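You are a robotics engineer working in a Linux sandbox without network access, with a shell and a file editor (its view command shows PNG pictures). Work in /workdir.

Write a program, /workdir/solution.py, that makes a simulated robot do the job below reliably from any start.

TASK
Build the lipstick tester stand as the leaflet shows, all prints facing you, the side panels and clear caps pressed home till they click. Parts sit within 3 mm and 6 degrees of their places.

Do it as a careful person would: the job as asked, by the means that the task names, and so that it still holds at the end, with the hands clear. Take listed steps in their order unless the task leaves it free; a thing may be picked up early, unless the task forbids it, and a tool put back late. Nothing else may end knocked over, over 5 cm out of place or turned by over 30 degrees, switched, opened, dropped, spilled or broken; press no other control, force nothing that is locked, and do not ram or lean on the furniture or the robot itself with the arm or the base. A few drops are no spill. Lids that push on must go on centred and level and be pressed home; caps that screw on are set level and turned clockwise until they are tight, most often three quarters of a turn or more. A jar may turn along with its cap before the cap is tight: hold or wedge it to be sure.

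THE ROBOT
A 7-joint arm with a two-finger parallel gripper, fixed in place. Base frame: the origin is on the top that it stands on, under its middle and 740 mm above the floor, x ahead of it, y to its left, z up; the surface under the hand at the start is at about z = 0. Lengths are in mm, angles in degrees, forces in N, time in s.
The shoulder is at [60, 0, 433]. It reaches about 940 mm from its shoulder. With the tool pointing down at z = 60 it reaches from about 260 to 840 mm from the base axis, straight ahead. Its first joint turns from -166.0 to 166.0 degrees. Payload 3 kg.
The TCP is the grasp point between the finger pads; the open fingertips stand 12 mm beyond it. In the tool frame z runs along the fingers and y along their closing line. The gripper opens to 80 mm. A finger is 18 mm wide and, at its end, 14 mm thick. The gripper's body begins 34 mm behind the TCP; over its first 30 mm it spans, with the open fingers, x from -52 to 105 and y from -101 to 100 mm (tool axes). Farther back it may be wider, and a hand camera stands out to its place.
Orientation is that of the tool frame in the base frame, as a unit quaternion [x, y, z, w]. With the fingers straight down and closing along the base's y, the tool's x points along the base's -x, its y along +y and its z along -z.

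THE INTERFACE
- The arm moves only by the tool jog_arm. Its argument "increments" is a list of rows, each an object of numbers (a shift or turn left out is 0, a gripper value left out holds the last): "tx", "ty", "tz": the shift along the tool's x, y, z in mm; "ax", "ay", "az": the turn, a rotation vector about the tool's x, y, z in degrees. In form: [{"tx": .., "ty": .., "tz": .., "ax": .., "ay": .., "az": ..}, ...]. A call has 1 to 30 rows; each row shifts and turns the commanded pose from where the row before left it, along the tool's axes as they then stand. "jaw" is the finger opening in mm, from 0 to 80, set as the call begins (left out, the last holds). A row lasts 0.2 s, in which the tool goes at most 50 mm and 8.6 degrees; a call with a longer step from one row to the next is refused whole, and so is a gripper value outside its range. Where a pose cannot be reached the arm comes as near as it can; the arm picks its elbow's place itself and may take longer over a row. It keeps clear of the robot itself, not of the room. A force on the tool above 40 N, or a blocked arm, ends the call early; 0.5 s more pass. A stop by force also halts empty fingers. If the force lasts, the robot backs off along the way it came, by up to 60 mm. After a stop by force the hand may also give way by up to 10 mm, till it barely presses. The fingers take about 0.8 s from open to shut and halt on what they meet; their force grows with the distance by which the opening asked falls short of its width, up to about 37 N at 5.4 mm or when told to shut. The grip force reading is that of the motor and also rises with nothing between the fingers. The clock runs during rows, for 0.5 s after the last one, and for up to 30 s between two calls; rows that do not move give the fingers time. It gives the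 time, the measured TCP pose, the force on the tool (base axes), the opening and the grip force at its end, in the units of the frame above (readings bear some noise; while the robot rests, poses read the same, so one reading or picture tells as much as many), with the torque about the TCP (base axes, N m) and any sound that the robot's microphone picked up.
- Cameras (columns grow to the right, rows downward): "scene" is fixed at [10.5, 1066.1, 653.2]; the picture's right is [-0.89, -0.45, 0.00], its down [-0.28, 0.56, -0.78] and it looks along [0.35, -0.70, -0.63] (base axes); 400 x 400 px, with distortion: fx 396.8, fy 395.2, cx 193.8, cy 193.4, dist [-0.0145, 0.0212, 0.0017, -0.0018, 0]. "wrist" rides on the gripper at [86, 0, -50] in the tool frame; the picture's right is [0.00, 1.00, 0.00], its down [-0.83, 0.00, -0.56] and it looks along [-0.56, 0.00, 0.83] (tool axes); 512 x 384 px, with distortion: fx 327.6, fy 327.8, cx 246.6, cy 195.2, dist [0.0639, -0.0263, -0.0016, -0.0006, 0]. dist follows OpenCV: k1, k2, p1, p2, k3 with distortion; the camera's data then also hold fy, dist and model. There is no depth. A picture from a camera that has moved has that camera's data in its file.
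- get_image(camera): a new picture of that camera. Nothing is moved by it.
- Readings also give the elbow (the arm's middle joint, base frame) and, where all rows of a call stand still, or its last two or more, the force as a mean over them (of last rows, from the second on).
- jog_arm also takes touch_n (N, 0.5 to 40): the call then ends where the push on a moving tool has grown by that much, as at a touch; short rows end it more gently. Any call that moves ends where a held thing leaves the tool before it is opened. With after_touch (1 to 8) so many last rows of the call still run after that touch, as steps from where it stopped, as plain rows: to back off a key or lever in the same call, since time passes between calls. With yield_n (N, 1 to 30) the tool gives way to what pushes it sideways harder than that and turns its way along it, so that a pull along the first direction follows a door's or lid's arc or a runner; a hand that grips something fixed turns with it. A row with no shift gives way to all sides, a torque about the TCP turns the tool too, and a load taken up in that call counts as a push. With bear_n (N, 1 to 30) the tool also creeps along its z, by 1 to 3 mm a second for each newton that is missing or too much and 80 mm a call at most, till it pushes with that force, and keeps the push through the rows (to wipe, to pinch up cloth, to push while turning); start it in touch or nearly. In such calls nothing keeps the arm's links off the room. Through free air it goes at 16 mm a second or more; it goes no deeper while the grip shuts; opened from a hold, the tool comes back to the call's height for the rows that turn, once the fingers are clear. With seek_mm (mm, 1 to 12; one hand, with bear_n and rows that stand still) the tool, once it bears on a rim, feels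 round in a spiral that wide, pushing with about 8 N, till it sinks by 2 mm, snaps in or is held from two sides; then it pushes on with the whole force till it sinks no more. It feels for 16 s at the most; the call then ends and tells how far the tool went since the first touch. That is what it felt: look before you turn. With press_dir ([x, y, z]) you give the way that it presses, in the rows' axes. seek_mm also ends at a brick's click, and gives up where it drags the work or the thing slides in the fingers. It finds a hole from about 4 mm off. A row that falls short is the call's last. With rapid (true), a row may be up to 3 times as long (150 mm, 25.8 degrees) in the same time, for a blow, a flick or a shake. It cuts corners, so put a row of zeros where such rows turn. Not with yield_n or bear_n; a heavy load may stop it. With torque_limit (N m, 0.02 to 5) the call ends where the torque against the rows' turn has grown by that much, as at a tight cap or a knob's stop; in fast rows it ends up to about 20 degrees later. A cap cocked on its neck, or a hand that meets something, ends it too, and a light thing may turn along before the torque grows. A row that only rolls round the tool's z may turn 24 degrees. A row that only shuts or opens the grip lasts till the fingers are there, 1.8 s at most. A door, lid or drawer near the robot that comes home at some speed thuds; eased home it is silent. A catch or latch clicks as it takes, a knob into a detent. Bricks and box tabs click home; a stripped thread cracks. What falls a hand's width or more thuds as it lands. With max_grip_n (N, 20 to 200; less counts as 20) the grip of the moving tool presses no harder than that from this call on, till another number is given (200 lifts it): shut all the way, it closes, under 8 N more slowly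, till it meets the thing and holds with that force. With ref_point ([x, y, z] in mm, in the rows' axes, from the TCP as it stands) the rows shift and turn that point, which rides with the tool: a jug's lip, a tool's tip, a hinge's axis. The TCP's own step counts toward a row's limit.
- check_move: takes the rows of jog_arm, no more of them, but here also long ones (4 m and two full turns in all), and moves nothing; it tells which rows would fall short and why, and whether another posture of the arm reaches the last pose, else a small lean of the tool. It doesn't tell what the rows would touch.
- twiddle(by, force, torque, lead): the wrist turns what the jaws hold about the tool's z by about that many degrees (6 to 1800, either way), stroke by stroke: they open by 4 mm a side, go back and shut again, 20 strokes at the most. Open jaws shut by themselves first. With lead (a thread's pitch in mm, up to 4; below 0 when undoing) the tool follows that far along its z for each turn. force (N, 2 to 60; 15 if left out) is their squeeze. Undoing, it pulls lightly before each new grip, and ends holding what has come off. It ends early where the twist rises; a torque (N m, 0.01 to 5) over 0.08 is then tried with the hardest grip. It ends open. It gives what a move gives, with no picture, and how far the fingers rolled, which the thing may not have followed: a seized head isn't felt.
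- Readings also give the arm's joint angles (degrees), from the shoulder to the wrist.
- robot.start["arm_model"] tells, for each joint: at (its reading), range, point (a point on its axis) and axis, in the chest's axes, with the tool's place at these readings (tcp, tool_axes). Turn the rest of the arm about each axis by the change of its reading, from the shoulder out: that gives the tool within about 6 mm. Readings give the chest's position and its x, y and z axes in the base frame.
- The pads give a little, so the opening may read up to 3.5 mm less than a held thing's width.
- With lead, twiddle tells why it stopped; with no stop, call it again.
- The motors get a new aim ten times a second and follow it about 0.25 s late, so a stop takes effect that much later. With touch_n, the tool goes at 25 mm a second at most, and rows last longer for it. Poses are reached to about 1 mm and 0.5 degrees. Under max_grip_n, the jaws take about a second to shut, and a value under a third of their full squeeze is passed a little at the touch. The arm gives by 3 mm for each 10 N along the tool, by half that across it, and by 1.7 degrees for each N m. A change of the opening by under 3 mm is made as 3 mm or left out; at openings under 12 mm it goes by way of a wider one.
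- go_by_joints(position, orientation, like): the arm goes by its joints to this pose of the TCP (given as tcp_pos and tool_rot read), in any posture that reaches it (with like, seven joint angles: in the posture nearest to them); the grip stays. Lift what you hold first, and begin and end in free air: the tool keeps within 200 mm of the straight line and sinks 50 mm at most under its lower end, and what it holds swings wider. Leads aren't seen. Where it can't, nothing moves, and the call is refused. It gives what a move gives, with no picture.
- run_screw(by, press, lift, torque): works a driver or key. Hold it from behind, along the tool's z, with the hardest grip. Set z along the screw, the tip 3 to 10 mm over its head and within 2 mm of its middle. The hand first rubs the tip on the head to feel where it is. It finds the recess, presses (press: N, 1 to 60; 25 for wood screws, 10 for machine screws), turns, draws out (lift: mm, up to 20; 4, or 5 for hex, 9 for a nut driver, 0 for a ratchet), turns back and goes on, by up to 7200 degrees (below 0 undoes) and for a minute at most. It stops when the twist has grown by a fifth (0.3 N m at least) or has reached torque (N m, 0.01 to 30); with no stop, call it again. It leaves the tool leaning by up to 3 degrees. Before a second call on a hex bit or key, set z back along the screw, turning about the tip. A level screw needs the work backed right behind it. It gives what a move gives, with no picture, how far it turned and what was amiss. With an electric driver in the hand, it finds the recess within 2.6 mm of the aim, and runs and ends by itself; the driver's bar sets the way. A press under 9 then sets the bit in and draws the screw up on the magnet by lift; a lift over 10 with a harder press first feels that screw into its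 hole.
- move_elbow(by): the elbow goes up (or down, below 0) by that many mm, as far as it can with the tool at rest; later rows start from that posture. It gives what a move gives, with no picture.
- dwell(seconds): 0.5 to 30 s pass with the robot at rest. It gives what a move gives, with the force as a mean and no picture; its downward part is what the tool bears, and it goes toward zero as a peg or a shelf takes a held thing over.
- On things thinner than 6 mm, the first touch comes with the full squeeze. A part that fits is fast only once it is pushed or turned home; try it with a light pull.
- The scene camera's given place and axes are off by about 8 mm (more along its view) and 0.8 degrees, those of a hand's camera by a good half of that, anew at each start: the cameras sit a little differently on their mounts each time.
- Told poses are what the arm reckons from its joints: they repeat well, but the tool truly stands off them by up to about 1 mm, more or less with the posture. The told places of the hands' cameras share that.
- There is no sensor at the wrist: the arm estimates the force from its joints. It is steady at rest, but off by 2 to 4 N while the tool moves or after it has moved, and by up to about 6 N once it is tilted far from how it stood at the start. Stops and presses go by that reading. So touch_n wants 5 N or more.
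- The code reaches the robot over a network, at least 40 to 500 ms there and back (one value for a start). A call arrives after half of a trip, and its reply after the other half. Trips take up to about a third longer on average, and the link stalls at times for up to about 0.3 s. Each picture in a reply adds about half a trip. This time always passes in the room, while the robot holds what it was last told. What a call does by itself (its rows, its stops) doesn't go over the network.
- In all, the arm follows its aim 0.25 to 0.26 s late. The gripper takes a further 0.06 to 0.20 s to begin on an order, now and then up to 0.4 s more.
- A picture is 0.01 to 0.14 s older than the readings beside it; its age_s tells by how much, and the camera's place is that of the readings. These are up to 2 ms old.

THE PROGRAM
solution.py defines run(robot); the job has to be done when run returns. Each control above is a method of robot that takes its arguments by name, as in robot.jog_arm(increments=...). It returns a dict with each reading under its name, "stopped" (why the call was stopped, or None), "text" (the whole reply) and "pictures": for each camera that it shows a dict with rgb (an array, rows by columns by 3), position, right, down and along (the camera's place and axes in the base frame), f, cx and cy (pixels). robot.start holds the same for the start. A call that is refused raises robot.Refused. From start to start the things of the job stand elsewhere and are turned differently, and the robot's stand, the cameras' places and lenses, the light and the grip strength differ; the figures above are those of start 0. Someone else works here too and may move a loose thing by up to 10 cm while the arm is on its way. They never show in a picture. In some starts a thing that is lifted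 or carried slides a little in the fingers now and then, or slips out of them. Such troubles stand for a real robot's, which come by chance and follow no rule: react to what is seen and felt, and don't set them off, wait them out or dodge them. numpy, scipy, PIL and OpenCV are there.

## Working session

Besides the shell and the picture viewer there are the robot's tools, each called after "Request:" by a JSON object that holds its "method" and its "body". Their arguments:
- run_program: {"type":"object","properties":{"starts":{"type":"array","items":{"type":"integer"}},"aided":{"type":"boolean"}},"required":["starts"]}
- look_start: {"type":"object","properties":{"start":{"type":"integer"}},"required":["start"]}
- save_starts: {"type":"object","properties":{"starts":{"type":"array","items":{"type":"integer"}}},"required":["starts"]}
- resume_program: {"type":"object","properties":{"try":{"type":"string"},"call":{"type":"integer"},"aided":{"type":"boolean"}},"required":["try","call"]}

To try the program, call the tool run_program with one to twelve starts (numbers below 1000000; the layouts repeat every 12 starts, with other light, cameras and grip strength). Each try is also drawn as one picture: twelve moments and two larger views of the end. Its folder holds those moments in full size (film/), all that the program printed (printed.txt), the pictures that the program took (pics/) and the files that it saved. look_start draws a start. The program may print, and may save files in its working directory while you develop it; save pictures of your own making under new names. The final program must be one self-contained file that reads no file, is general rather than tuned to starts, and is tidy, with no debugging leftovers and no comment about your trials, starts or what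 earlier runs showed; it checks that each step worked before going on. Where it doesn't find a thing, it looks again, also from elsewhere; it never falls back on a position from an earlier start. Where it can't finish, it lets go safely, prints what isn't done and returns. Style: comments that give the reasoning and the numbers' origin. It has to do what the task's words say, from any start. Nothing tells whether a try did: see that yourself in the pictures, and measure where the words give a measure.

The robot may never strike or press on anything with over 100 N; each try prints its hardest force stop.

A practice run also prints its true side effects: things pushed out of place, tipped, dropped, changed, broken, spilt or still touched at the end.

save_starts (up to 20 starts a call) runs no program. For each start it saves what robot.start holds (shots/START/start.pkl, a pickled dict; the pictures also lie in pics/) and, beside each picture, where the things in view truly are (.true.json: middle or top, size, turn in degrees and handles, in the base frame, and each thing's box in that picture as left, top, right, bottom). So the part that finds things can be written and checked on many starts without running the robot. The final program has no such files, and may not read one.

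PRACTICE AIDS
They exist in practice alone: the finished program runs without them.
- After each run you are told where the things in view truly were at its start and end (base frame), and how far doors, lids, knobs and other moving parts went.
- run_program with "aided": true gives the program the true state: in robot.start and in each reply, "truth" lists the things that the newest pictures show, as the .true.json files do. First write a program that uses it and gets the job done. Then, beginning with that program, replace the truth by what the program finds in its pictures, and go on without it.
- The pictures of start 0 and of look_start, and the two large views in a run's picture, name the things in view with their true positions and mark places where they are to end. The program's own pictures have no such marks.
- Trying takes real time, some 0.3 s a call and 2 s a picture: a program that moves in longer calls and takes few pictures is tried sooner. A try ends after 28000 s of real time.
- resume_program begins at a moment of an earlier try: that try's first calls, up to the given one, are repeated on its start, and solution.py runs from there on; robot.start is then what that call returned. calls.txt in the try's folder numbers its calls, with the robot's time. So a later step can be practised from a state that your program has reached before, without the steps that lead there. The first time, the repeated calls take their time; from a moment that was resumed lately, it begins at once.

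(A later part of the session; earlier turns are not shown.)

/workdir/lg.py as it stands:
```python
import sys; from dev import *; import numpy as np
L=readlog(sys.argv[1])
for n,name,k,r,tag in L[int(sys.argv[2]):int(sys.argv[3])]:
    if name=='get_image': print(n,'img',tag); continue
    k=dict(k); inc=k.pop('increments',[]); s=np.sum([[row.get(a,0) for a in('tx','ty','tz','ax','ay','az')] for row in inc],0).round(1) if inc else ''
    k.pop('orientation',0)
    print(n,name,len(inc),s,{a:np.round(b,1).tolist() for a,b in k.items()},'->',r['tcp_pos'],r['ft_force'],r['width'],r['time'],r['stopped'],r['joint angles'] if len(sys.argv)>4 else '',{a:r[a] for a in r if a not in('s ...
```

Request:
{"method": "run_program", "body": {"starts": [0,1,2,3,4,5,6,7,8,9,10,11]}}

```text
start 0: the program ran to its end; ended at 197 s after 98 calls; force stops 0; side effects: none; picture: runs/027_start0/film.png
truly, at the start (base frame, mm): lipstick stand plinth middle [381.0, 347.0, 10.0], turned -90.0 degrees; white tier bar middle [198.0, 327.0, 9.0], turned -88.0 degrees; ruby tester lipstick middle [164.0, 555.0, 38.0], turned 131.0 degrees; coral tester lipstick middle [135.0, 652.0, 38.0], turned 151.0 degrees; peony tester lipstick middle [482.0, 523.0, 38.0], turned -24.0 degrees; grey tier bar middle [255.0, 350.0, 9.0], turned -90.0 degrees; violet tester lipstick middle [76.0, 707.0, 38.0], turned 88.0 degrees; cocoa tester lipstick middle [434.0, 535.0, 38.0], turned 35.0 degrees; sand tester lipstick middle [280.0, 711.0, 38.0], turned -133.0 degrees; header card middle [383.0, 53.0, 104.0], turned -91.0 degrees; applicator pot middle [141.0, 489.0, 27.0], turned 25.0 degrees; stepped side panel middle [277.0, 96.0, 58.0], turned -91.0 degrees; stepped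 side panel middle [275.0, 16.0, 58.0], turned -91.0 degrees; clear lipstick cap middle [130.0, 401.0, 11.0], turned 172.0 degrees; clear lipstick cap middle [482.0, 402.0, 11.0], turned -71.0 degrees; clear lipstick cap middle [534.0, 572.0, 11.0], turned -161.0 degrees
truly, at the end (base frame, mm): lipstick stand plinth middle [381.0, 347.0, 10.0], turned -90.0 degrees; white tier bar middle [198.0, 327.0, 9.0], turned -88.0 degrees; ruby tester lipstick middle [164.0, 555.0, 38.0], turned 131.0 degrees; coral tester lipstick middle [135.0, 652.0, 38.0], turned 151.0 degrees; peony tester lipstick middle [482.0, 523.0, 38.0], turned -24.0 degrees; grey tier bar middle [255.0, 350.0, 9.0], turned -90.0 degrees; violet tester lipstick middle [76.0, 707.0, 38.0], turned 88.0 degrees; cocoa tester lipstick middle [434.0, 535.0, 38.0], turned 35.0 degrees; sand tester lipstick middle [280.0, 711.0, 38.0], turned -133.0 degrees; header card middle [383.0, 53.0, 104.0], turned -91.0 degrees; applicator pot middle [141.0, 489.0, 27.0], turned 25.0 degrees; stepped side panel middle [277.0, 96.0, 58.0], turned -91.0 degrees; stepped side panel middle [275.0, 16.0, 58.0], turned -91.0 degrees; clear lipstick cap middle [130.0, 401.0, 11.0], turned 172.0 degrees; clear lipstick cap middle [534.0, 572.0, 11.0], turned -161.0 degrees; clear lipstick cap middle [232.0, 494.0, 11.0], turned 163.0 degrees
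[] 98

start 1: the program ran to its end; ended at 254 s after 157 calls; force stops 0; side effects: none; picture: runs/027_start1/film.png
truly, at the start (base frame, mm): lipstick stand plinth middle [585.0, 46.0, 10.0], turned -135.0 degrees; white tier bar middle [383.0, 232.0, 9.0], turned -18.0 degrees; ruby tester lipstick middle [594.0, 228.0, 38.0], turned 79.0 degrees; coral tester lipstick middle [700.0, -1.0, 38.0], turned -9.0 degrees; peony tester lipstick middle [836.0, 217.0, 38.0], turned -93.0 degrees; grey tier bar middle [480.0, 121.0, 9.0], turned -135.0 degrees; violet tester lipstick middle [457.0, 391.0, 38.0], turned -144.0 degrees; cocoa tester lipstick middle [492.0, 296.0, 38.0], turned -35.0 degrees; sand tester lipstick middle [885.0, 266.0, 38.0], turned -69.0 degrees; header card middle [394.0, -154.0, 104.0], turned -136.0 degrees; applicator pot middle [316.0, 126.0, 27.0], turned 99.0 degrees; stepped side panel middle [350.0, -49.0, 58.0], turned -136.0 degrees; stepped side panel middle [292.0, -104.0, 58.0], turned -136.0 degrees; clear lipstick cap middle [548.0, 260.0, 11.0], turned 43.0 degrees; clear lipstick cap middle [505.0, 451.0, 11.0], turned -152.0 degrees; clear lipstick cap middle [579.0, 435.0, 11.0], turned -147.0 degrees
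truly, at the end (base frame, mm): lipstick stand plinth middle [585.0, 46.0, 10.0], turned -135.0 degrees; white tier bar middle [383.0, 232.0, 9.0], turned -18.0 degrees; coral tester lipstick middle [700.0, -1.0, 38.0], turned -9.0 degrees; peony tester lipstick middle [836.0, 217.0, 38.0], turned -93.0 degrees; violet tester lipstick middle [457.0, 391.0, 38.0], turned -144.0 degrees; cocoa tester lipstick middle [492.0, 296.0, 38.0], turned -35.0 degrees; sand tester lipstick middle [885.0, 266.0, 38.0], turned -69.0 degrees; header card middle [394.0, -154.0, 104.0], turned -136.0 degrees; stepped side panel middle [292.0, -104.0, 58.0], turned -136.0 degrees; clear lipstick cap middle [505.0, 451.0, 11.0], turned -152.0 degrees; clear lipstick cap middle [579.0, 435.0, 11.0], turned -147.0 degrees; clear lipstick cap middle [787.0, 178.0, 10.0], turned -113.0 degrees; clear lipstick cap middle [755.0, 413.0, 11.0], turned 16.0 degrees; clear lipstick cap middle [744.0, 47.0, 11.0], turned -144.0 degrees; lipstick rack middle [712.0, 289.0, 8.0], turned -135.0 degrees; third pusher paddle middle [846.0, 464.0, 27.0], slid to -0.0 (shut 0.0, open 104.0)
truly, parts that move: third pusher paddle slides from 0 (shut) to 104 (open) mm: -0 at the start, -0 to -0 on the way, -0 at the end
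[] 157

start 2: the program ran to its end; ended at 228 s after 109 calls; force stops 0; side effects: none; picture: runs/027_start2/film.png
truly, at the start (base frame, mm): lipstick stand plinth middle [597.0, 91.0, 10.0], turned -141.0 degrees; white tier bar middle [460.0, 253.0, 9.0], turned -132.0 degrees; ruby tester lipstick middle [469.0, 470.0, 38.0], turned 7.0 degrees; coral tester lipstick middle [890.0, 231.0, 38.0], turned -159.0 degrees; peony tester lipstick middle [796.0, 230.0, 38.0], turned -130.0 degrees; grey tier bar middle [525.0, 202.0, 9.0], turned -130.0 degrees; violet tester lipstick middle [840.0, 273.0, 38.0], turned 134.0 degrees; cocoa tester lipstick middle [803.0, 179.0, 38.0], turned 31.0 degrees; sand tester lipstick middle [398.0, 314.0, 38.0], turned -55.0 degrees; header card middle [431.0, -134.0, 104.0], turned -137.0 degrees; applicator pot middle [323.0, 251.0, 27.0], turned 19.0 degrees; stepped side panel middle [388.0, -28.0, 58.0], turned -137.0 degrees; stepped side panel middle [329.0, -82.0, 58.0], turned -137.0 degrees; clear lipstick cap middle [546.0, 507.0, 11.0], turned 82.0 degrees; clear lipstick cap middle [612.0, 320.0, 11.0], turned 153.0 degrees; clear lipstick cap middle [619.0, 526.0, 11.0], turned -122.0 degrees
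truly, at the end (base frame, mm): lipstick stand plinth middle [597.0, 91.0, 10.0], turned -141.0 degrees; white tier bar middle [460.0, 253.0, 9.0], turned -132.0 degrees; ruby tester lipstick middle [469.0, 470.0, 38.0], turned 7.0 degrees; coral tester lipstick middle [890.0, 231.0, 38.0], turned -159.0 degrees; peony tester lipstick middle [796.0, 230.0, 38.0], turned -130.0 degrees; grey tier bar middle [525.0, 202.0, 9.0], turned -130.0 degrees; violet tester lipstick middle [840.0, 273.0, 38.0], turned 134.0 degrees; cocoa tester lipstick middle [803.0, 179.0, 38.0], turned 31.0 degrees; sand tester lipstick middle [398.0, 314.0, 38.0], turned -55.0 degrees; header card middle [431.0, -134.0, 104.0], turned -137.0 degrees; applicator pot middle [323.0, 251.0, 27.0], turned 19.0 degrees; stepped side panel middle [388.0, -28.0, 58.0], turned -137.0 degrees; stepped side panel middle [329.0, -82.0, 58.0], turned -137.0 degrees; clear lipstick cap middle [546.0, 507.0, 11.0], turned 82.0 degrees; clear lipstick cap middle [612.0, 320.0, 11.0], turned 153.0 degrees; clear lipstick cap middle [619.0, 526.0, 11.0], turned -122.0 degrees
[] 109

start 3: the program ran to its end; ended at 197 s after 119 calls; force stops 0; side effects: none; picture: runs/027_start3/film.png
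truly, at the start (base frame, mm): lipstick stand plinth middle [349.0, -391.0, 10.0], turned -180.0 degrees; white tier bar middle [331.0, -165.0, 9.0], turned 175.0 degrees; ruby tester lipstick middle [713.0, -215.0, 38.0], turned 89.0 degrees; coral tester lipstick middle [485.0, -237.0, 38.0], turned 149.0 degrees; peony tester lipstick middle [546.0, -178.0, 38.0], turned 90.0 degrees; grey tier bar middle [308.0, -252.0, 9.0], turned 178.0 degrees; violet tester lipstick middle [622.0, -468.0, 38.0], turned -132.0 degrees; cocoa tester lipstick middle [686.0, -534.0, 38.0], turned 87.0 degrees; sand tester lipstick middle [490.0, -123.0, 38.0], turned 171.0 degrees; header card middle [78.0, -364.0, 104.0], turned 179.0 degrees; applicator pot middle [177.0, -100.0, 27.0], turned 20.0 degrees; stepped side panel middle [119.0, -258.0, 58.0], turned 179.0 degrees; stepped side panel middle [39.0, -257.0, 58.0], turned 179.0 degrees; clear lipstick cap middle [732.0, -314.0, 11.0], turned -35.0 degrees; clear lipstick cap middle [541.0, -460.0, 11.0], turned 16.0 degrees; clear lipstick cap middle [613.0, -119.0, 11.0], turned 46.0 degrees
truly, at the end (base frame, mm): lipstick stand plinth middle [349.0, -391.0, 10.0], turned -180.0 degrees; white tier bar middle [331.0, -165.0, 9.0], turned 175.0 degrees; ruby tester lipstick middle [713.0, -215.0, 38.0], turned 89.0 degrees; coral tester lipstick middle [485.0, -237.0, 38.0], turned 149.0 degrees; peony tester lipstick middle [546.0, -178.0, 38.0], turned 90.0 degrees; grey tier bar middle [308.0, -252.0, 9.0], turned 178.0 degrees; violet tester lipstick middle [622.0, -468.0, 38.0], turned -132.0 degrees; cocoa tester lipstick middle [686.0, -534.0, 38.0], turned 87.0 degrees; sand tester lipstick middle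 [490.0, -123.0, 38.0], turned 171.0 degrees; header card middle [78.0, -364.0, 104.0], turned 179.0 degrees; applicator pot middle [177.0, -100.0, 27.0], turned 20.0 degrees; stepped side panel middle [119.0, -258.0, 58.0], turned 179.0 degrees; stepped side panel middle [39.0, -257.0, 58.0], turned 179.0 degrees; clear lipstick cap middle [732.0, -314.0, 11.0], turned -35.0 degrees; clear lipstick cap middle [541.0, -460.0, 11.0], turned 16.0 degrees; clear lipstick cap middle [613.0, -119.0, 11.0], turned 46.0 degrees
[] 119

start 4: the program ran to its end; ended at 85 s after 60 calls; force stops 0; side effects: none; picture: runs/027_start4/film.png
truly, at the start (base frame, mm): lipstick stand plinth middle [578.0, 38.0, 10.0], turned -134.0 degrees; white tier bar middle [427.0, 191.0, 9.0], turned 50.0 degrees; ruby tester lipstick middle [776.0, 395.0, 38.0], turned 45.0 degrees; coral tester lipstick middle [904.0, 127.0, 38.0], turned -152.0 degrees; peony tester lipstick middle [835.0, 325.0, 38.0], turned -70.0 degrees; grey tier bar middle [319.0, 219.0, 9.0], turned 50.0 degrees; violet tester lipstick middle [387.0, 38.0, 38.0], turned 37.0 degrees; cocoa tester lipstick middle [525.0, 436.0, 38.0], turned -82.0 degrees; sand tester lipstick middle [436.0, 325.0, 38.0], turned 1.0 degrees; header card middle [437.0, -203.0, 104.0], turned -137.0 degrees; applicator pot middle [256.0, 36.0, 27.0], turned -1.0 degrees; stepped side panel middle [394.0, -97.0, 58.0], turned -137.0 degrees; stepped side panel middle [335.0, -152.0, 58.0], turned -137.0 degrees; clear lipstick cap middle [582.0, 463.0, 11.0], turned -26.0 degrees; clear lipstick cap middle [653.0, 447.0, 11.0], turned -137.0 degrees; clear lipstick cap middle [530.0, 201.0, 11.0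], turned -143.0 degrees
truly, at the end (base frame, mm): lipstick stand plinth middle [578.0, 38.0, 10.0], turned -134.0 degrees; white tier bar middle [427.0, 191.0, 9.0], turned 50.0 degrees; ruby tester lipstick middle [776.0, 395.0, 38.0], turned 45.0 degrees; coral tester lipstick middle [904.0, 127.0, 38.0], turned -152.0 degrees; peony tester lipstick middle [835.0, 325.0, 38.0], turned -70.0 degrees; grey tier bar middle [319.0, 219.0, 9.0], turned 50.0 degrees; violet tester lipstick middle [387.0, 38.0, 38.0], turned 37.0 degrees; cocoa tester lipstick middle [525.0, 436.0, 38.0], turned -82.0 degrees; sand tester lipstick middle [436.0, 325.0, 38.0], turned 1.0 degrees; header card middle [437.0, -203.0, 104.0], turned -137.0 degrees; applicator pot middle [256.0, 36.0, 27.0], turned -1.0 degrees; stepped side panel middle [394.0, -97.0, 58.0], turned -137.0 degrees; stepped side panel middle [335.0, -152.0, 58.0], turned -137.0 degrees; clear lipstick cap middle [582.0, 463.0, 11.0], turned -26.0 degrees; clear lipstick cap middle [653.0, 447.0, 11.0], turned -137.0 degrees; clear lipstick cap middle [530.0, 201.0, 11.0], turned -143.0 degrees
Traceback (most recent call last):
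  File "solution.py", line 8, in run
    j.scout.survey()
    ~~~~~~~~~~~~~~^^
  File "/workdir/tracer.py", line 27, in g
    try: r=f(*a,**k)
           ~^^^^^^^^
  File "/workdir/core.py", line 1304, in survey
    self.find_tall_things(views)
    ~~~~~~~~~~~~~~~~~~~~~^^^^^^^
  File "/workdir/core.py", line 1282, in find_tall_things
    raise Trouble('the card is not to be seen')
core.Trouble: the card is not to be seen
['card', 'tray', 'white', 'grey', 'pot', 'peony', 'coral', 'ruby', 'violet', 'cocoa', 'sand', 'cap', 'cap', 'cap', 'cap', 'cap', 'cap'] 60

start 5: the program ran to its end; ended at 244 s after 136 calls; force stops 0; side effects: none; picture: runs/027_start5/film.png
truly, at the start (base frame, mm): lipstick stand plinth middle [409.0, 342.0, 10.0], turned -94.0 degrees; white tier bar middle [127.0, 394.0, 9.0], turned -141.0 degrees; ruby tester lipstick middle [473.0, 538.0, 38.0], turned -27.0 degrees; coral tester lipstick middle [555.0, 627.0, 38.0], turned -56.0 degrees; peony tester lipstick middle [359.0, 718.0, 38.0], turned -172.0 degrees; grey tier bar middle [269.0, 364.0, 9.0], turned -91.0 degrees; violet tester lipstick middle [480.0, 693.0, 38.0], turned -4.0 degrees; cocoa tester lipstick middle [204.0, 510.0, 38.0], turned -68.0 degrees; sand tester lipstick middle [511.0, 634.0, 38.0], turned 22.0 degrees; header card middle [432.0, 70.0, 104.0], turned -83.0 degrees; applicator pot middle [172.0, 248.0, 27.0], turned 54.0 degrees; stepped side panel middle [321.0, 97.0, 58.0], turned -83.0 degrees; stepped side panel middle [331.0, 17.0, 58.0], turned -83.0 degrees; clear lipstick cap middle [424.0, 577.0, 11.0], turned 95.0 degrees; clear lipstick cap middle [215.0, 732.0, 11.0], turned 85.0 degrees; clear lipstick cap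 middle [269.0, 714.0, 11.0], turned 53.0 degrees
truly, at the end (base frame, mm): lipstick stand plinth middle [409.0, 342.0, 10.0], turned -94.0 degrees; white tier bar middle [127.0, 394.0, 9.0], turned -141.0 degrees; peony tester lipstick middle [359.0, 718.0, 38.0], turned -172.0 degrees; grey tier bar middle [269.0, 364.0, 9.0], turned -91.0 degrees; cocoa tester lipstick middle [204.0, 510.0, 38.0], turned -68.0 degrees; applicator pot middle [172.0, 248.0, 27.0], turned 54.0 degrees; stepped side panel middle [321.0, 97.0, 58.0], turned -83.0 degrees; stepped side panel middle [331.0, 17.0, 58.0], turned -83.0 degrees; clear lipstick cap middle [215.0, 732.0, 11.0], turned 85.0 degrees; clear lipstick cap middle [269.0, 714.0, 11.0], turned 53.0 degrees; clear lipstick cap middle [50.0, 633.0, 11.0], turned -127.0 degrees; clear lipstick cap middle [82.0, 558.0, 11.0], turned 167.0 degrees; clear lipstick cap middle [318.0, 726.0, 11.0], turned 161.0 degrees; lipstick rack middle [299.0, 608.0, 8.0], turned -90.0 degrees; pusher track middle [331.0, 826.0, 11.0], turned -90.0 degrees; third pusher paddle middle [270.0, 826.0, 27.0], slid to -0.0 (shut 0.0, open 104.0)
truly, parts that move: third pusher paddle slides from 0 (shut) to 104 (open) mm: -0 at the start, -0 to -0 on the way, -0 at the end
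[] 136

start 6: the program ran to its end; ended at 78 s after 51 calls; force stops 0; side effects: none; picture: runs/027_start6/film.png
truly, at the start (base frame, mm): lipstick stand plinth middle [500.0, 33.0, 10.0], turned -135.0 degrees; white tier bar middle [398.0, 180.0, 9.0], turned -139.0 degrees; ruby tester lipstick middle [248.0, 182.0, 38.0], turned -3.0 degrees; coral tester lipstick middle [680.0, 154.0, 38.0], turned 99.0 degrees; peony tester lipstick middle [851.0, 152.0, 38.0], turned 9.0 degrees; grey tier bar middle [421.0, 121.0, 9.0], turned 44.0 degrees; violet tester lipstick middle [803.0, 226.0, 38.0], turned 98.0 degrees; cocoa tester lipstick middle [727.0, 331.0, 38.0], turned -37.0 degrees; sand tester lipstick middle [744.0, 214.0, 38.0], turned -45.0 degrees; header card middle [325.0, -186.0, 104.0], turned -140.0 degrees; applicator pot middle [210.0, 53.0, 27.0], turned 3.0 degrees; stepped side panel middle [287.0, -78.0, 58.0], turned -140.0 degrees; stepped side panel middle [226.0, -130.0, 58.0], turned -140.0 degrees; clear lipstick cap middle [364.0, 347.0, 11.0], turned -21.0 degrees; clear lipstick cap middle [546.0, 488.0, 11.0], turned -132.0 degrees; clear lipstick cap middle [430.0, 430.0, 11.0], turned -56.0 degrees
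truly, at the end (base frame, mm): lipstick stand plinth middle [500.0, 33.0, 10.0], turned -135.0 degrees; white tier bar middle [398.0, 180.0, 9.0], turned -139.0 degrees; ruby tester lipstick middle [248.0, 182.0, 38.0], turned -3.0 degrees; coral tester lipstick middle [680.0, 154.0, 38.0], turned 99.0 degrees; peony tester lipstick middle [851.0, 152.0, 38.0], turned 9.0 degrees; grey tier bar middle [421.0, 121.0, 9.0], turned 44.0 degrees; violet tester lipstick middle [803.0, 226.0, 38.0], turned 98.0 degrees; cocoa tester lipstick middle [727.0, 331.0, 38.0], turned -37.0 degrees; sand tester lipstick middle [744.0, 214.0, 38.0], turned -45.0 degrees; header card middle [325.0, -186.0, 104.0], turned -140.0 degrees; applicator pot middle [210.0, 53.0, 27.0], turned 3.0 degrees; stepped side panel middle [287.0, -78.0, 58.0], turned -140.0 degrees; stepped side panel middle [226.0, -130.0, 58.0], turned -140.0 degrees; clear lipstick cap middle [364.0, 347.0, 11.0], turned -21.0 degrees; clear lipstick cap middle [546.0, 488.0, 11.0], turned -132.0 degrees; clear lipstick cap middle [430.0, 430.0, 11.0], turned -56.0 degrees
Traceback (most recent call last):
  File "solution.py", line 8, in run
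    j.scout.survey()
    ~~~~~~~~~~~~~~^^
  File "/workdir/tracer.py", line 27, in g
    try: r=f(*a,**k)
           ~^^^^^^^^
  File "/workdir/core.py", line 1304, in survey
    self.find_tall_things(views)
    ~~~~~~~~~~~~~~~~~~~~~^^^^^^^
  File "/workdir/core.py", line 1282, in find_tall_things
    raise Trouble('the card is not to be seen')
core.Trouble: the card is not to be seen
['card', 'tray', 'white', 'grey', 'pot', 'peony', 'coral', 'ruby', 'violet', 'cocoa', 'sand', 'cap', 'cap', 'cap', 'cap', 'cap', 'cap'] 51

start 7: the program ran to its end; ended at 192 s after 108 calls; force stops 0; side effects: none; picture: runs/027_start7/film.png
truly, at the start (base frame, mm): lipstick stand plinth middle [334.0, -370.0, 10.0], turned -180.0 degrees; white tier bar middle [363.0, -180.0, 9.0], turned 177.0 degrees; ruby tester lipstick middle [716.0, -413.0, 38.0], turned 45.0 degrees; coral tester lipstick middle [505.0, -468.0, 38.0], turned 179.0 degrees; peony tester lipstick middle [665.0, -546.0, 38.0], turned 161.0 degrees; grey tier bar middle [338.0, -258.0, 9.0], turned 179.0 degrees; violet tester lipstick middle [706.0, -140.0, 38.0], turned -160.0 degrees; cocoa tester lipstick middle [728.0, -191.0, 38.0], turned 140.0 degrees; sand tester lipstick middle [464.0, -108.0, 38.0], turned -170.0 degrees; header card middle [43.0, -389.0, 104.0], turned 180.0 degrees; applicator pot middle [181.0, -100.0, 27.0], turned 122.0 degrees; stepped side panel middle [83.0, -282.0, 58.0], turned 180.0 degrees; stepped side panel middle [3.0, -282.0, 58.0], turned 180.0 degrees; clear lipstick cap middle [262.0, -129.0, 11.0], turned -170.0 degrees; clear lipstick cap middle [725.0, -337.0, 11.0], turned 113.0 degrees; clear lipstick cap middle [614.0,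 -81.0, 11.0], turned 132.0 degrees
truly, at the end (base frame, mm): lipstick stand plinth middle [334.0, -370.0, 10.0], turned -180.0 degrees; white tier bar middle [363.0, -180.0, 9.0], turned 177.0 degrees; ruby tester lipstick middle [716.0, -413.0, 38.0], turned 45.0 degrees; coral tester lipstick middle [505.0, -468.0, 38.0], turned 179.0 degrees; peony tester lipstick middle [665.0, -546.0, 38.0], turned 161.0 degrees; grey tier bar middle [338.0, -258.0, 9.0], turned 179.0 degrees; violet tester lipstick middle [706.0, -140.0, 38.0], turned -160.0 degrees; cocoa tester lipstick middle [728.0, -191.0, 38.0], turned 140.0 degrees; sand tester lipstick middle [464.0, -108.0, 38.0], turned -170.0 degrees; header card middle [43.0, -389.0, 104.0], turned 180.0 degrees; applicator pot middle [181.0, -100.0, 27.0], turned 122.0 degrees; stepped side panel middle [83.0, -282.0, 58.0], turned 180.0 degrees; stepped side panel middle [3.0, -282.0, 58.0], turned 180.0 degrees; clear lipstick cap middle [262.0, -129.0, 11.0], turned -170.0 degrees; clear lipstick cap middle [725.0, -337.0, 11.0], turned 113.0 degrees; clear lipstick cap middle [614.0, -81.0, 11.0], turned 132.0 degrees
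[] 108

start 8: the program ran to its end; ended at 238 s after 136 calls; force stops 0; side effects: none; picture: runs/027_start8/film.png
truly, at the start (base frame, mm): lipstick stand plinth middle [574.0, 61.0, 10.0], turned -132.0 degrees; white tier bar middle [348.0, 247.0, 9.0], turned -64.0 degrees; ruby tester lipstick middle [799.0, 150.0, 38.0], turned -147.0 degrees; coral tester lipstick middle [873.0, 215.0, 38.0], turned 163.0 degrees; peony tester lipstick middle [735.0, 74.0, 38.0], turned -136.0 degrees; grey tier bar middle [244.0, 83.0, 9.0], turned 34.0 degrees; violet tester lipstick middle [437.0, 108.0, 38.0], turned -81.0 degrees; cocoa tester lipstick middle [498.0, 392.0, 38.0], turned 115.0 degrees; sand tester lipstick middle [520.0, 222.0, 38.0], turned 37.0 degrees; header card middle [406.0, -155.0, 104.0], turned -139.0 degrees; applicator pot middle [496.0, -224.0, 27.0], turned -2.0 degrees; stepped side panel middle [366.0, -48.0, 58.0], turned -139.0 degrees; stepped side panel middle [306.0, -101.0, 58.0], turned -139.0 degrees; clear lipstick cap middle [499.0, 160.0, 11.0], turned -117.0 degrees; clear lipstick cap middle [730.0, 271.0, 27.0], turned -135.0 degrees; clear lipstick cap middle [553.0, 296.0, 11.0], turned 154.0 degrees
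truly, at the end (base frame, mm): lipstick stand plinth middle [574.0, 61.0, 10.0], turned -132.0 degrees; white tier bar middle [348.0, 247.0, 9.0], turned -64.0 degrees; ruby tester lipstick middle [799.0, 150.0, 38.0], turned -147.0 degrees; coral tester lipstick middle [873.0, 215.0, 38.0], turned 163.0 degrees; peony tester lipstick middle [735.0, 74.0, 38.0], turned -136.0 degrees; grey tier bar middle [244.0, 83.0, 9.0], turned 34.0 degrees; cocoa tester lipstick middle [498.0, 392.0, 38.0], turned 115.0 degrees; sand tester lipstick middle [520.0, 222.0, 38.0], turned 37.0 degrees; header card middle [406.0, -155.0, 104.0], turned -139.0 degrees; applicator pot middle [496.0, -224.0, 27.0], turned -2.0 degrees; stepped side panel middle [366.0, -48.0, 58.0], turned -139.0 degrees; stepped side panel middle [306.0, -101.0, 58.0], turned -139.0 degrees; clear lipstick cap middle [499.0, 160.0, 11.0], turned -117.0 degrees; clear lipstick cap middle [730.0, 271.0, 27.0], turned -133.0 degrees; clear lipstick cap middle [553.0, 296.0, 11.0], turned 154.0 degrees; clear lipstick cap middle [819.0, 363.0, 11.0], turned 121.0 degrees
['cap', 'cap', 'cap', 'cap', 'cap', 'cap'] 136

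start 9: the program ran to its end; ended at 217 s after 115 calls; force stops 0; side effects: none; picture: runs/027_start9/film.png
truly, at the start (base frame, mm): lipstick stand plinth middle [447.0, -331.0, 10.0], turned 180.0 degrees; white tier bar middle [418.0, -118.0, 9.0], turned 178.0 degrees; ruby tester lipstick middle [693.0, -38.0, 38.0], turned 80.0 degrees; coral tester lipstick middle [622.0, -156.0, 38.0], turned -180.0 degrees; peony tester lipstick middle [467.0, -28.0, 38.0], turned -63.0 degrees; grey tier bar middle [396.0, -199.0, 9.0], turned 173.0 degrees; violet tester lipstick middle [551.0, -179.0, 38.0], turned -73.0 degrees; cocoa tester lipstick middle [603.0, -204.0, 38.0], turned -25.0 degrees; sand tester lipstick middle [689.0, -405.0, 38.0], turned -99.0 degrees; header card middle [138.0, -390.0, 104.0], turned 179.0 degrees; applicator pot middle [261.0, -25.0, 27.0], turned -179.0 degrees; stepped side panel middle [180.0, -284.0, 58.0], turned 179.0 degrees; stepped side panel middle [100.0, -282.0, 58.0], turned 179.0 degrees; clear lipstick cap middle [815.0, -264.0, 11.0], turned -125.0 degrees; clear lipstick cap middle [567.0, -444.0, 11.0], turned 7.0 degrees; clear lipstick cap middle [629.0, -391.0, 11.0], turned -32.0 degrees
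truly, at the end (base frame, mm): lipstick stand plinth middle [447.0, -331.0, 10.0], turned 180.0 degrees; white tier bar middle [418.0, -118.0, 9.0], turned 178.0 degrees; ruby tester lipstick middle [693.0, -38.0, 38.0], turned 80.0 degrees; coral tester lipstick middle [622.0, -156.0, 38.0], turned -180.0 degrees; peony tester lipstick middle [467.0, -28.0, 38.0], turned -63.0 degrees; grey tier bar middle [396.0, -199.0, 9.0], turned 173.0 degrees; sand tester lipstick middle [689.0, -405.0, 38.0], turned -99.0 degrees; header card middle [138.0, -390.0, 104.0], turned 179.0 degrees; applicator pot middle [261.0, -25.0, 27.0], turned -179.0 degrees; clear lipstick cap middle [815.0, -264.0, 11.0], turned -125.0 degrees; clear lipstick cap middle [603.0, -55.0, 11.0], turned 101.0 degrees; clear lipstick cap middle [804.0, -151.0, 10.0], turned -42.0 degrees; clear lipstick cap middle [779.0, -49.0, 11.0], turned 174.0 degrees; lipstick rack middle [708.0, -249.0, 8.0], turned -180.0 degrees; third pusher paddle middle [926.0, -220.0, 27.0], slid to -0.0 (shut 0.0, open 104.0); pusher track middle [926.0, -281.0, 11.0], turned 180.0 degrees
truly, parts that move: third pusher paddle slides from 0 (shut) to 104 (open) mm: -0 at the start, -0 to -0 on the way, -0 at the end
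[] 115

start 10: the program ran to its end; ended at 137 s after 67 calls; force stops 0; side effects: none; picture: runs/027_start10/film.png
truly, at the start (base frame, mm): lipstick stand plinth middle [501.0, -29.0, 10.0], turned -137.0 degrees; white tier bar middle [233.0, 122.0, 9.0], turned -128.0 degrees; ruby tester lipstick middle [734.0, 120.0, 38.0], turned 172.0 degrees; coral tester lipstick middle [476.0, 179.0, 38.0], turned 65.0 degrees; peony tester lipstick middle [635.0, -49.0, 38.0], turned -54.0 degrees; grey tier bar middle [419.0, 49.0, 9.0], turned -133.0 degrees; violet tester lipstick middle [511.0, 211.0, 38.0], turned 90.0 degrees; cocoa tester lipstick middle [562.0, 351.0, 38.0], turned 93.0 degrees; sand tester lipstick middle [824.0, 88.0, 38.0], turned 85.0 degrees; header card middle [354.0, -259.0, 104.0], turned -126.0 degrees; applicator pot middle [254.0, -8.0, 27.0], turned -150.0 degrees; stepped side panel middle [291.0, -164.0, 58.0], turned -126.0 degrees; stepped side panel middle [244.0, -229.0, 58.0], turned -126.0 degrees; clear lipstick cap middle [688.0, 64.0, 11.0], turned -144.0 degrees; clear lipstick cap middle [644.0, 418.0, 11.0], turned -169.0 degrees; clear lipstick cap middle [372.0, 252.0, 11.0], turned 46.0 degrees
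truly, at the end (base frame, mm): lipstick stand plinth middle [501.0, -29.0, 10.0], turned -137.0 degrees; white tier bar middle [233.0, 122.0, 9.0], turned -128.0 degrees; ruby tester lipstick middle [734.0, 120.0, 38.0], turned 172.0 degrees; coral tester lipstick middle [476.0, 179.0, 38.0], turned 65.0 degrees; peony tester lipstick middle [635.0, -49.0, 38.0], turned -54.0 degrees; grey tier bar middle [419.0, 49.0, 9.0], turned -133.0 degrees; violet tester lipstick middle [511.0, 211.0, 38.0], turned 90.0 degrees; cocoa tester lipstick middle [562.0, 351.0, 38.0], turned 93.0 degrees; sand tester lipstick middle [824.0, 88.0, 38.0], turned 85.0 degrees; header card middle [354.0, -259.0, 104.0], turned -126.0 degrees; applicator pot middle [254.0, -8.0, 27.0], turned -150.0 degrees; stepped side panel middle [291.0, -164.0, 58.0], turned -126.0 degrees; stepped side panel middle [244.0, -229.0, 58.0], turned -126.0 degrees; clear lipstick cap middle [688.0, 64.0, 11.0], turned -144.0 degrees; clear lipstick cap middle [644.0, 418.0, 11.0], turned -169.0 degrees; clear lipstick cap middle [372.0, 252.0, 11.0], turned 46.0 degrees
LEANT 67 ['the wrist leant on something, up to 38 N']
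Traceback (most recent call last):
  File "solution.py", line 8, in run
    j.scout.survey()
    ~~~~~~~~~~~~~~^^
  File "/workdir/tracer.py", line 27, in g
    try: r=f(*a,**k)
           ~^^^^^^^^
  File "/workdir/core.py", line 1315, in survey
    views = self.overview(360, 90)
  File "/workdir/tracer.py", line 27, in g
    try: r=f(*a,**k)
           ~^^^^^^^^
  File "/workdir/core.py", line 1267, in overview
    views = [self.look(apply(self.plinth.pose, [*place, 0]), distance) for place in places]
             ~~~~~~~~~^^^^^^^^^^^^^^^^^^^^^^^^^^^^^^^^^^^^^^^^^^^^^^^^
  File "/workdir/core.py", line 1141, in look
    arm.travel(tools[k], q[k])
    ~~~~~~~~~~^^^^^^^^^^^^^^^^
  File "/workdir/core.py", line 595, in travel
    self.swing(q)
    ~~~~~~~~~~^^^
  File "/workdir/core.py", line 509, in swing
    raise Trouble(f"a move fell short ({self.reply['stopped']})")
core.Trouble: a move fell short (the arm was blocked; the commanded pose is now the measured one)
['peony'] 67

start 11: the program ran to its end; ended at 208 s after 119 calls; force stops 0; side effects: none; picture: runs/027_start11/film.png
truly, at the start (base frame, mm): lipstick stand plinth middle [371.0, 341.0, 10.0], turned -88.0 degrees; white tier bar middle [230.0, 286.0, 9.0], turned -98.0 degrees; ruby tester lipstick middle [54.0, 499.0, 38.0], turned -105.0 degrees; coral tester lipstick middle [480.0, 723.0, 38.0], turned -116.0 degrees; peony tester lipstick middle [514.0, 681.0, 38.0], turned -8.0 degrees; grey tier bar middle [89.0, 289.0, 9.0], turned -93.0 degrees; violet tester lipstick middle [445.0, 530.0, 38.0], turned 55.0 degrees; cocoa tester lipstick middle [179.0, 706.0, 38.0], turned -72.0 degrees; sand tester lipstick middle [378.0, 516.0, 38.0], turned 67.0 degrees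; header card middle [461.0, 80.0, 104.0], turned -92.0 degrees; applicator pot middle [181.0, 463.0, 27.0], turned -13.0 degrees; stepped side panel middle [355.0, 123.0, 58.0], turned -92.0 degrees; stepped side panel middle [353.0, 43.0, 58.0], turned -92.0 degrees; clear lipstick cap middle [313.0, 695.0, 10.0], turned 91.0 degrees; clear lipstick cap middle [250.0, 438.0, 11.0], turned -160.0 degrees; clear lipstick cap middle [237.0, 714.0, 11.0], turned -54.0 degrees
truly, at the end (base frame, mm): lipstick stand plinth middle [371.0, 341.0, 10.0], turned -88.0 degrees; white tier bar middle [230.0, 286.0, 9.0], turned -98.0 degrees; ruby tester lipstick middle [54.0, 499.0, 38.0], turned -105.0 degrees; grey tier bar middle [89.0, 289.0, 9.0], turned -93.0 degrees; cocoa tester lipstick middle [179.0, 706.0, 38.0], turned -72.0 degrees; sand tester lipstick middle [378.0, 516.0, 38.0], turned 67.0 degrees; header card middle [461.0, 80.0, 104.0], turned -92.0 degrees; applicator pot middle [181.0, 463.0, 27.0], turned -13.0 degrees; stepped side panel middle [355.0, 123.0, 58.0], turned -92.0 degrees; stepped side panel middle [353.0, 43.0, 58.0], turned -92.0 degrees; clear lipstick cap middle [313.0, 695.0, 10.0], turned 91.0 degrees; clear lipstick cap middle [250.0, 438.0, 11.0], turned -160.0 degrees; clear lipstick cap middle [237.0, 714.0, 11.0], turned -54.0 degrees; clear lipstick cap middle [345.0, 719.0, 11.0], turned 88.0 degrees; clear lipstick cap middle [76.0, 642.0, 11.0], turned -97.0 degrees; clear lipstick cap middle [447.0, 613.0, 11.0], turned -35.0 degrees
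[] 119
```

```bash
cd /workdir && for s in 4 6 8 10; do echo == $s; grep -v facing runs/027_start$s/trace.txt | sed 's/  */ /g; s/\[V[^]]*\] arr//' | cut -c1-130 | head -42 | tail -37; done
```

```text
== 4
 0 0 0 > survey 
 0 0 0 > find_plinth 
 4 4 1 search plinth  -> [plinth(76.6 160.7 -0.0 y-93.6) 0.01]
 7 7 1 search plinth  -> [plinth(435.9 311.2 -0.0 y12.6) 0.10]
 7 7 1 calibrate plinth(435.9 311.2 -0.0 y12.6) [V4 V7] -> 0.06 now plinth(433.7 314.9 -0.0 y14.9)
 10 11 2 search plinth  -> [None 0.00]
 14 16 3 search plinth  -> [plinth(581.5 40.1 -0.0 y-134.3) 0.60]
 18 21 4 search plinth  -> [plinth(578.2 39.5 -0.0 y46.2) 0.37]
 18 21 4 calibrate plinth(578.2 39.5 -0.0 y46.2) [V14 V18] -> 0.44 now plinth(579.4 38.1 -0.0 y45.8)
 18 21 4 > overview 
 36 42 7 calibrate plinth(579.4 38.1 -0.0 y-134.2) [V14 V18 V21 V24 V27 V30] -> 0.31 now plinth(584.6 22.9 -0.0 y-133.0)
 36 42 8 search leaflet  -> [leaflet(690.9 -99.9 2.0 top>-44 t27) 0.19]
 36 42 10 search panel  -> [panel(349.5 -158.6 16.0 y-136.2) 0.24]
 36 42 11 search panel  -> [panel(404.7 -105.7 16.0 y-136.9) 0.18]
 40 52 13 search card  -> [card(450.8 -210.9 4.0 y-137.0) 0.22]
 44 58 15 search card  -> [card(447.3 -207.5 4.0 y-139.0) 0.19]
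 46 60 16 search card  -> [card(434.3 -205.1 4.0 y-145.6) 0.17]
 50 67 18 search card  -> [card(434.3 -205.5 4.0 y-145.4) 0.16]
 54 74 20 search card  -> [card(427.3 -210.3 4.0 y-142.1) 0.17]
 60 85 23 search card  -> [card(433.3 -207.3 4.0 y-144.8) 0.15]
 60 85 23 ! survey Trouble the card is not to be seen
== 6
 0 0 0 > survey 
 0 0 0 > find_plinth 
 3 3 1 search plinth  -> [plinth(498.8 28.7 -0.0 y-135.4) 0.68]
 8 10 1 search plinth  -> [plinth(480.3 55.4 -0.0 y-136.0) 0.40]
 8 10 1 calibrate plinth(480.3 55.4 -0.0 y-136.0) [V3 V8] -> 0.52 now plinth(478.4 35.0 -0.0 y-136.2)
 8 10 1 > overview 
 26 32 4 calibrate plinth(478.4 35.0 -0.0 y-136.2) [V3 V8 V11 V15 V18 V21] -> 0.32 now plinth(468.5 22.8 -0.0 y-136.8)
 26 32 5 search leaflet  -> [leaflet(583.6 -114.0 -0.0 y-137.4 t25.0) 0.21]
 26 32 7 search panel  -> [panel(262.3 -96.6 16.0 y-142.6) 0.31]
 26 32 8 search panel  -> [panel(206.4 -167.9 16.0 y-141.5) 0.35]
 30 43 10 search card  -> [card(315.0 -195.6 4.0 y-142.2) 0.31]
 35 52 12 search card  -> [card(327.4 -176.5 4.0 y-142.2) 0.21]
 37 54 13 search card  -> [card(319.8 -176.5 4.0 y-137.4) 0.17]
 42 63 14 search card  -> [card(318.6 -173.5 4.0 y-141.6) 0.25]
 45 67 16 search card  -> [card(318.1 -174.1 4.0 y-142.2) 0.28]
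 51 78 18 search card  -> [card(318.1 -174.1 4.0 y-142.2) 0.27]
 51 78 18 ! survey Trouble the card is not to be seen
== 8
 13 19 3 search plinth  -> [plinth(571.5 58.4 -0.0 y-132.0) 0.70]
 13 19 3 calibrate plinth(571.5 58.4 -0.0 y-132.0) [V10 V13] -> 0.71 now plinth(573.5 61.1 -0.0 y-131.8)
 13 19 3 > overview 
 30 41 6 calibrate plinth(573.5 61.1 -0.0 y-131.8) [V10 V13 V16 V20 V22 V25] -> 0.56 now plinth(574.0 61.2 -0.0 y-132.2)
 30 41 7 search leaflet  -> [leaflet(709.4 -24.2 5.1 top>-49 t29) 0.71]
 30 41 8 search panel  -> [panel(365.5 -47.9 16.0 y-139.0) 0.36]
 30 41 9 search panel  -> [panel(305.6 -100.6 16.0 y-138.8) 0.36]
 34 51 11 search card  -> [card(407.6 -156.6 4.0 y-138.7) 0.50]
 38 58 13 search card  -> [card(407.8 -156.1 4.0 y-138.7) 0.47]
 38 58 13 refine card(407.8 -156.1 4.0 y-138.7) [V34 V38 V10 V13 V16 V20] -> 0.47 now card(407.8 -156.2 4.0 y-138.7)
 50 74 16 calibrate plinth(574.0 61.2 -0.0 y-132.2) [V10 V13 V16 V20 V22 V25] -> 0.57 now plinth(574.3 61.2 -0.0 y-132.2)
 50 74 18 search tray  -> [tray(710.9 289.1 0.0 y135.1) 0.57]
 50 74 20 search white  -> [white(347.9 246.6 0.0 y116.3) 0.73]
 50 74 21 search grey  -> [grey(243.7 83.5 0.0 y34.1) 0.72]
 50 74 22 search pot  -> [pot(496.2 -223.8 -0.0 y141.6) 0.62]
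 50 74 23 search peony  -> [None 0.00]
 50 74 24 search coral  -> [coral(873.4 215.9 -0.0 y161.4) 0.37]
 50 74 25 search ruby  -> [ruby(799.3 150.8 0.0 y-145.5) 0.39]
 50 74 26 search violet  -> [violet(436.3 107.8 -0.0 y118.9) 0.44]
 50 74 27 search cocoa  -> [cocoa(497.5 392.9 0.0 y143.1) 0.35]
 50 74 28 search sand  -> [sand(520.2 222.4 0.0 y-121.4) 0.46]
 50 74 30 search cap  -> [cap(572.6 287.4 10.4 top>154 t90) 0.45]
 50 74 32 search cap  -> [cap(488.5 140.8 10.3 top>63 t90) 0.37]
 50 74 34 search cap  -> [cap(808.4 383.0 10.4 top>-59 t90) 0.42]
 50 74 35 search cap  -> [cap(688.8 465.7 10.3 top>-50 t90) 0.39]
 50 74 36 search cap  -> [cap(841.0 178.0 10.3 top>131 t90) 0.28]
 50 74 37 search cap  -> [None 0.00]
 50 74 37 > overview 360 90
 68 121 45 search peony  -> [None 0.00]
 68 121 45 search peony  -> [None 0.00]
 68 121 45 search cap  -> [None 0.00]
 68 121 45 search cap  -> [cap(704.1 245.8 5.7 top>50 t35) 0.03]
 68 121 45 > overview 360 90
 88 154 54 search peony  -> [None 0.00]
 88 154 56 search peony  -> [peony(735.0 73.8 1.2 y84.2) 0.40]
 88 154 56 search cap  -> [None 0.00]
 88 154 57 search cap  -> [cap(637.8 -264.6 65.4 top>-18 t141) 0.02]
== 10
 0 0 0 > survey 
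 0 0 0 > find_plinth 
 3 3 1 search plinth  -> [plinth(498.1 -12.8 -0.0 y-137.1) 0.42]
 8 11 1 search plinth  -> [plinth(496.3 -38.8 -0.0 y44.0) 0.38]
 8 11 2 calibrate plinth(496.3 -38.8 -0.0 y44.0) [V3 V8] -> 0.51 now plinth(502.9 -27.9 -0.0 y43.3)
 8 11 2 > overview 
 28 38 5 calibrate plinth(502.9 -27.9 -0.0 y-136.7) [V3 V8 V11 V15 V18 V21] -> 0.50 now plinth(501.9 -28.4 -0.0 y-136.8)
 28 38 6 search leaflet  -> [leaflet(624.8 -117.6 5.4 top>-48 t29) 0.64]
 28 38 8 search panel  -> [panel(287.8 -165.1 16.0 y-126.1) 0.18]
 28 38 9 search panel  -> [panel(249.2 -231.3 16.0 y50.6) 0.24]
 31 46 10 search card  -> [card(356.6 -259.2 4.0 y-125.9) 0.41]
 35 52 12 search card  -> [card(356.7 -259.2 4.0 y-125.8) 0.41]
 35 52 12 refine card(356.7 -259.2 4.0 y-125.8) [V31 V35 V3 V8 V11 V15] -> 0.41 now card(356.7 -259.2 4.0 y-125.8)
 46 72 16 calibrate plinth(501.9 -28.4 -0.0 y-136.8) [V3 V8 V11 V15 V18 V21] -> 0.50 now plinth(501.7 -28.4 -0.0 y-136.7)
 46 72 18 search tray  -> [tray(641.2 218.9 0.0 y135.1) 0.58]
 46 72 19 search white  -> [white(234.1 122.5 -0.0 y-128.0) 0.65]
 46 72 22 search grey  -> [grey(418.9 49.4 0.0 y47.1) 0.65]
 46 72 23 search pot  -> [pot(254.8 -7.8 0.0 y95.8) 0.52]
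 46 72 24 search peony  -> [None 0.00]
 46 72 25 search coral  -> [coral(476.4 180.3 0.0 y-157.3) 0.36]
 46 72 26 search ruby  -> [ruby(735.2 121.2 0.0 y19.6) 0.28]
 46 72 27 search violet  -> [violet(511.8 213.0 0.0 y73.3) 0.35]
 46 72 28 search cocoa  -> [cocoa(563.2 352.4 -0.0 y0.2) 0.29]
 46 72 29 search sand  -> [sand(825.0 88.6 -0.0 y167.9) 0.29]
 46 72 31 search cap  -> [cap(388.0 268.2 10.3 top>-134 t90) 0.33]
 46 72 33 search cap  -> [cap(505.0 300.6 10.3 top>104 t90) 0.33]
 46 72 35 search cap  -> [cap(658.8 355.5 10.3 top>-72 t90) 0.35]
 46 72 36 search cap  -> [cap(661.6 434.5 10.3 top>-136 t90) 0.40]
 46 72 38 search cap  -> [cap(708.1 76.9 10.3 top>-145 t90) 0.25]
 46 72 39 search cap  -> [cap(799.4 220.9 10.4 top>89 t90) 0.37]
 46 72 39 > overview 360 90
 66 133 51 search peony  -> [None 0.00]
 66 133 51 search peony  -> [None 0.00]
 66 133 51 > overview 360 90
 67 137 53 ! overview Trouble a move fell short (the arm was blocked; the commanded pose is now the measured one)
 67 137 53 ! survey Trouble a move fell short (the arm was blocked; the commanded pose is now the measured one)
```

```bash
cd /workdir && python ov.py runs/027_start4 14:21 18:21 21 24 27 30 && cp v/ov.png v/a.png && python ov.py runs/027_start6 3:11 8:11 11 15 18 21 && cp v/ov.png v/b.png; python lg.py runs/027_start10 63 67 | cut -c1-400
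```

```text
63 img 
64 go_by_joints 0  {'position': [727.6, -79.5, 272.7], 'like': [-12.3, 50.3, 0.0, 64.2, 17.8, 92.3, 39.2]} -> [727.5, -78.6, 272.6] [-0.4, 3.0, 0.5] 80.1 131.2 None  {}
65 jog_arm 1 [-0.6 -0.4 -0.5 -0.2  0.1 -0.1] {} -> [727.6, -80.4, 272.8] [-0.1, 2.3, -0.6] 80.1 132.9 None  {}
66 img 
```

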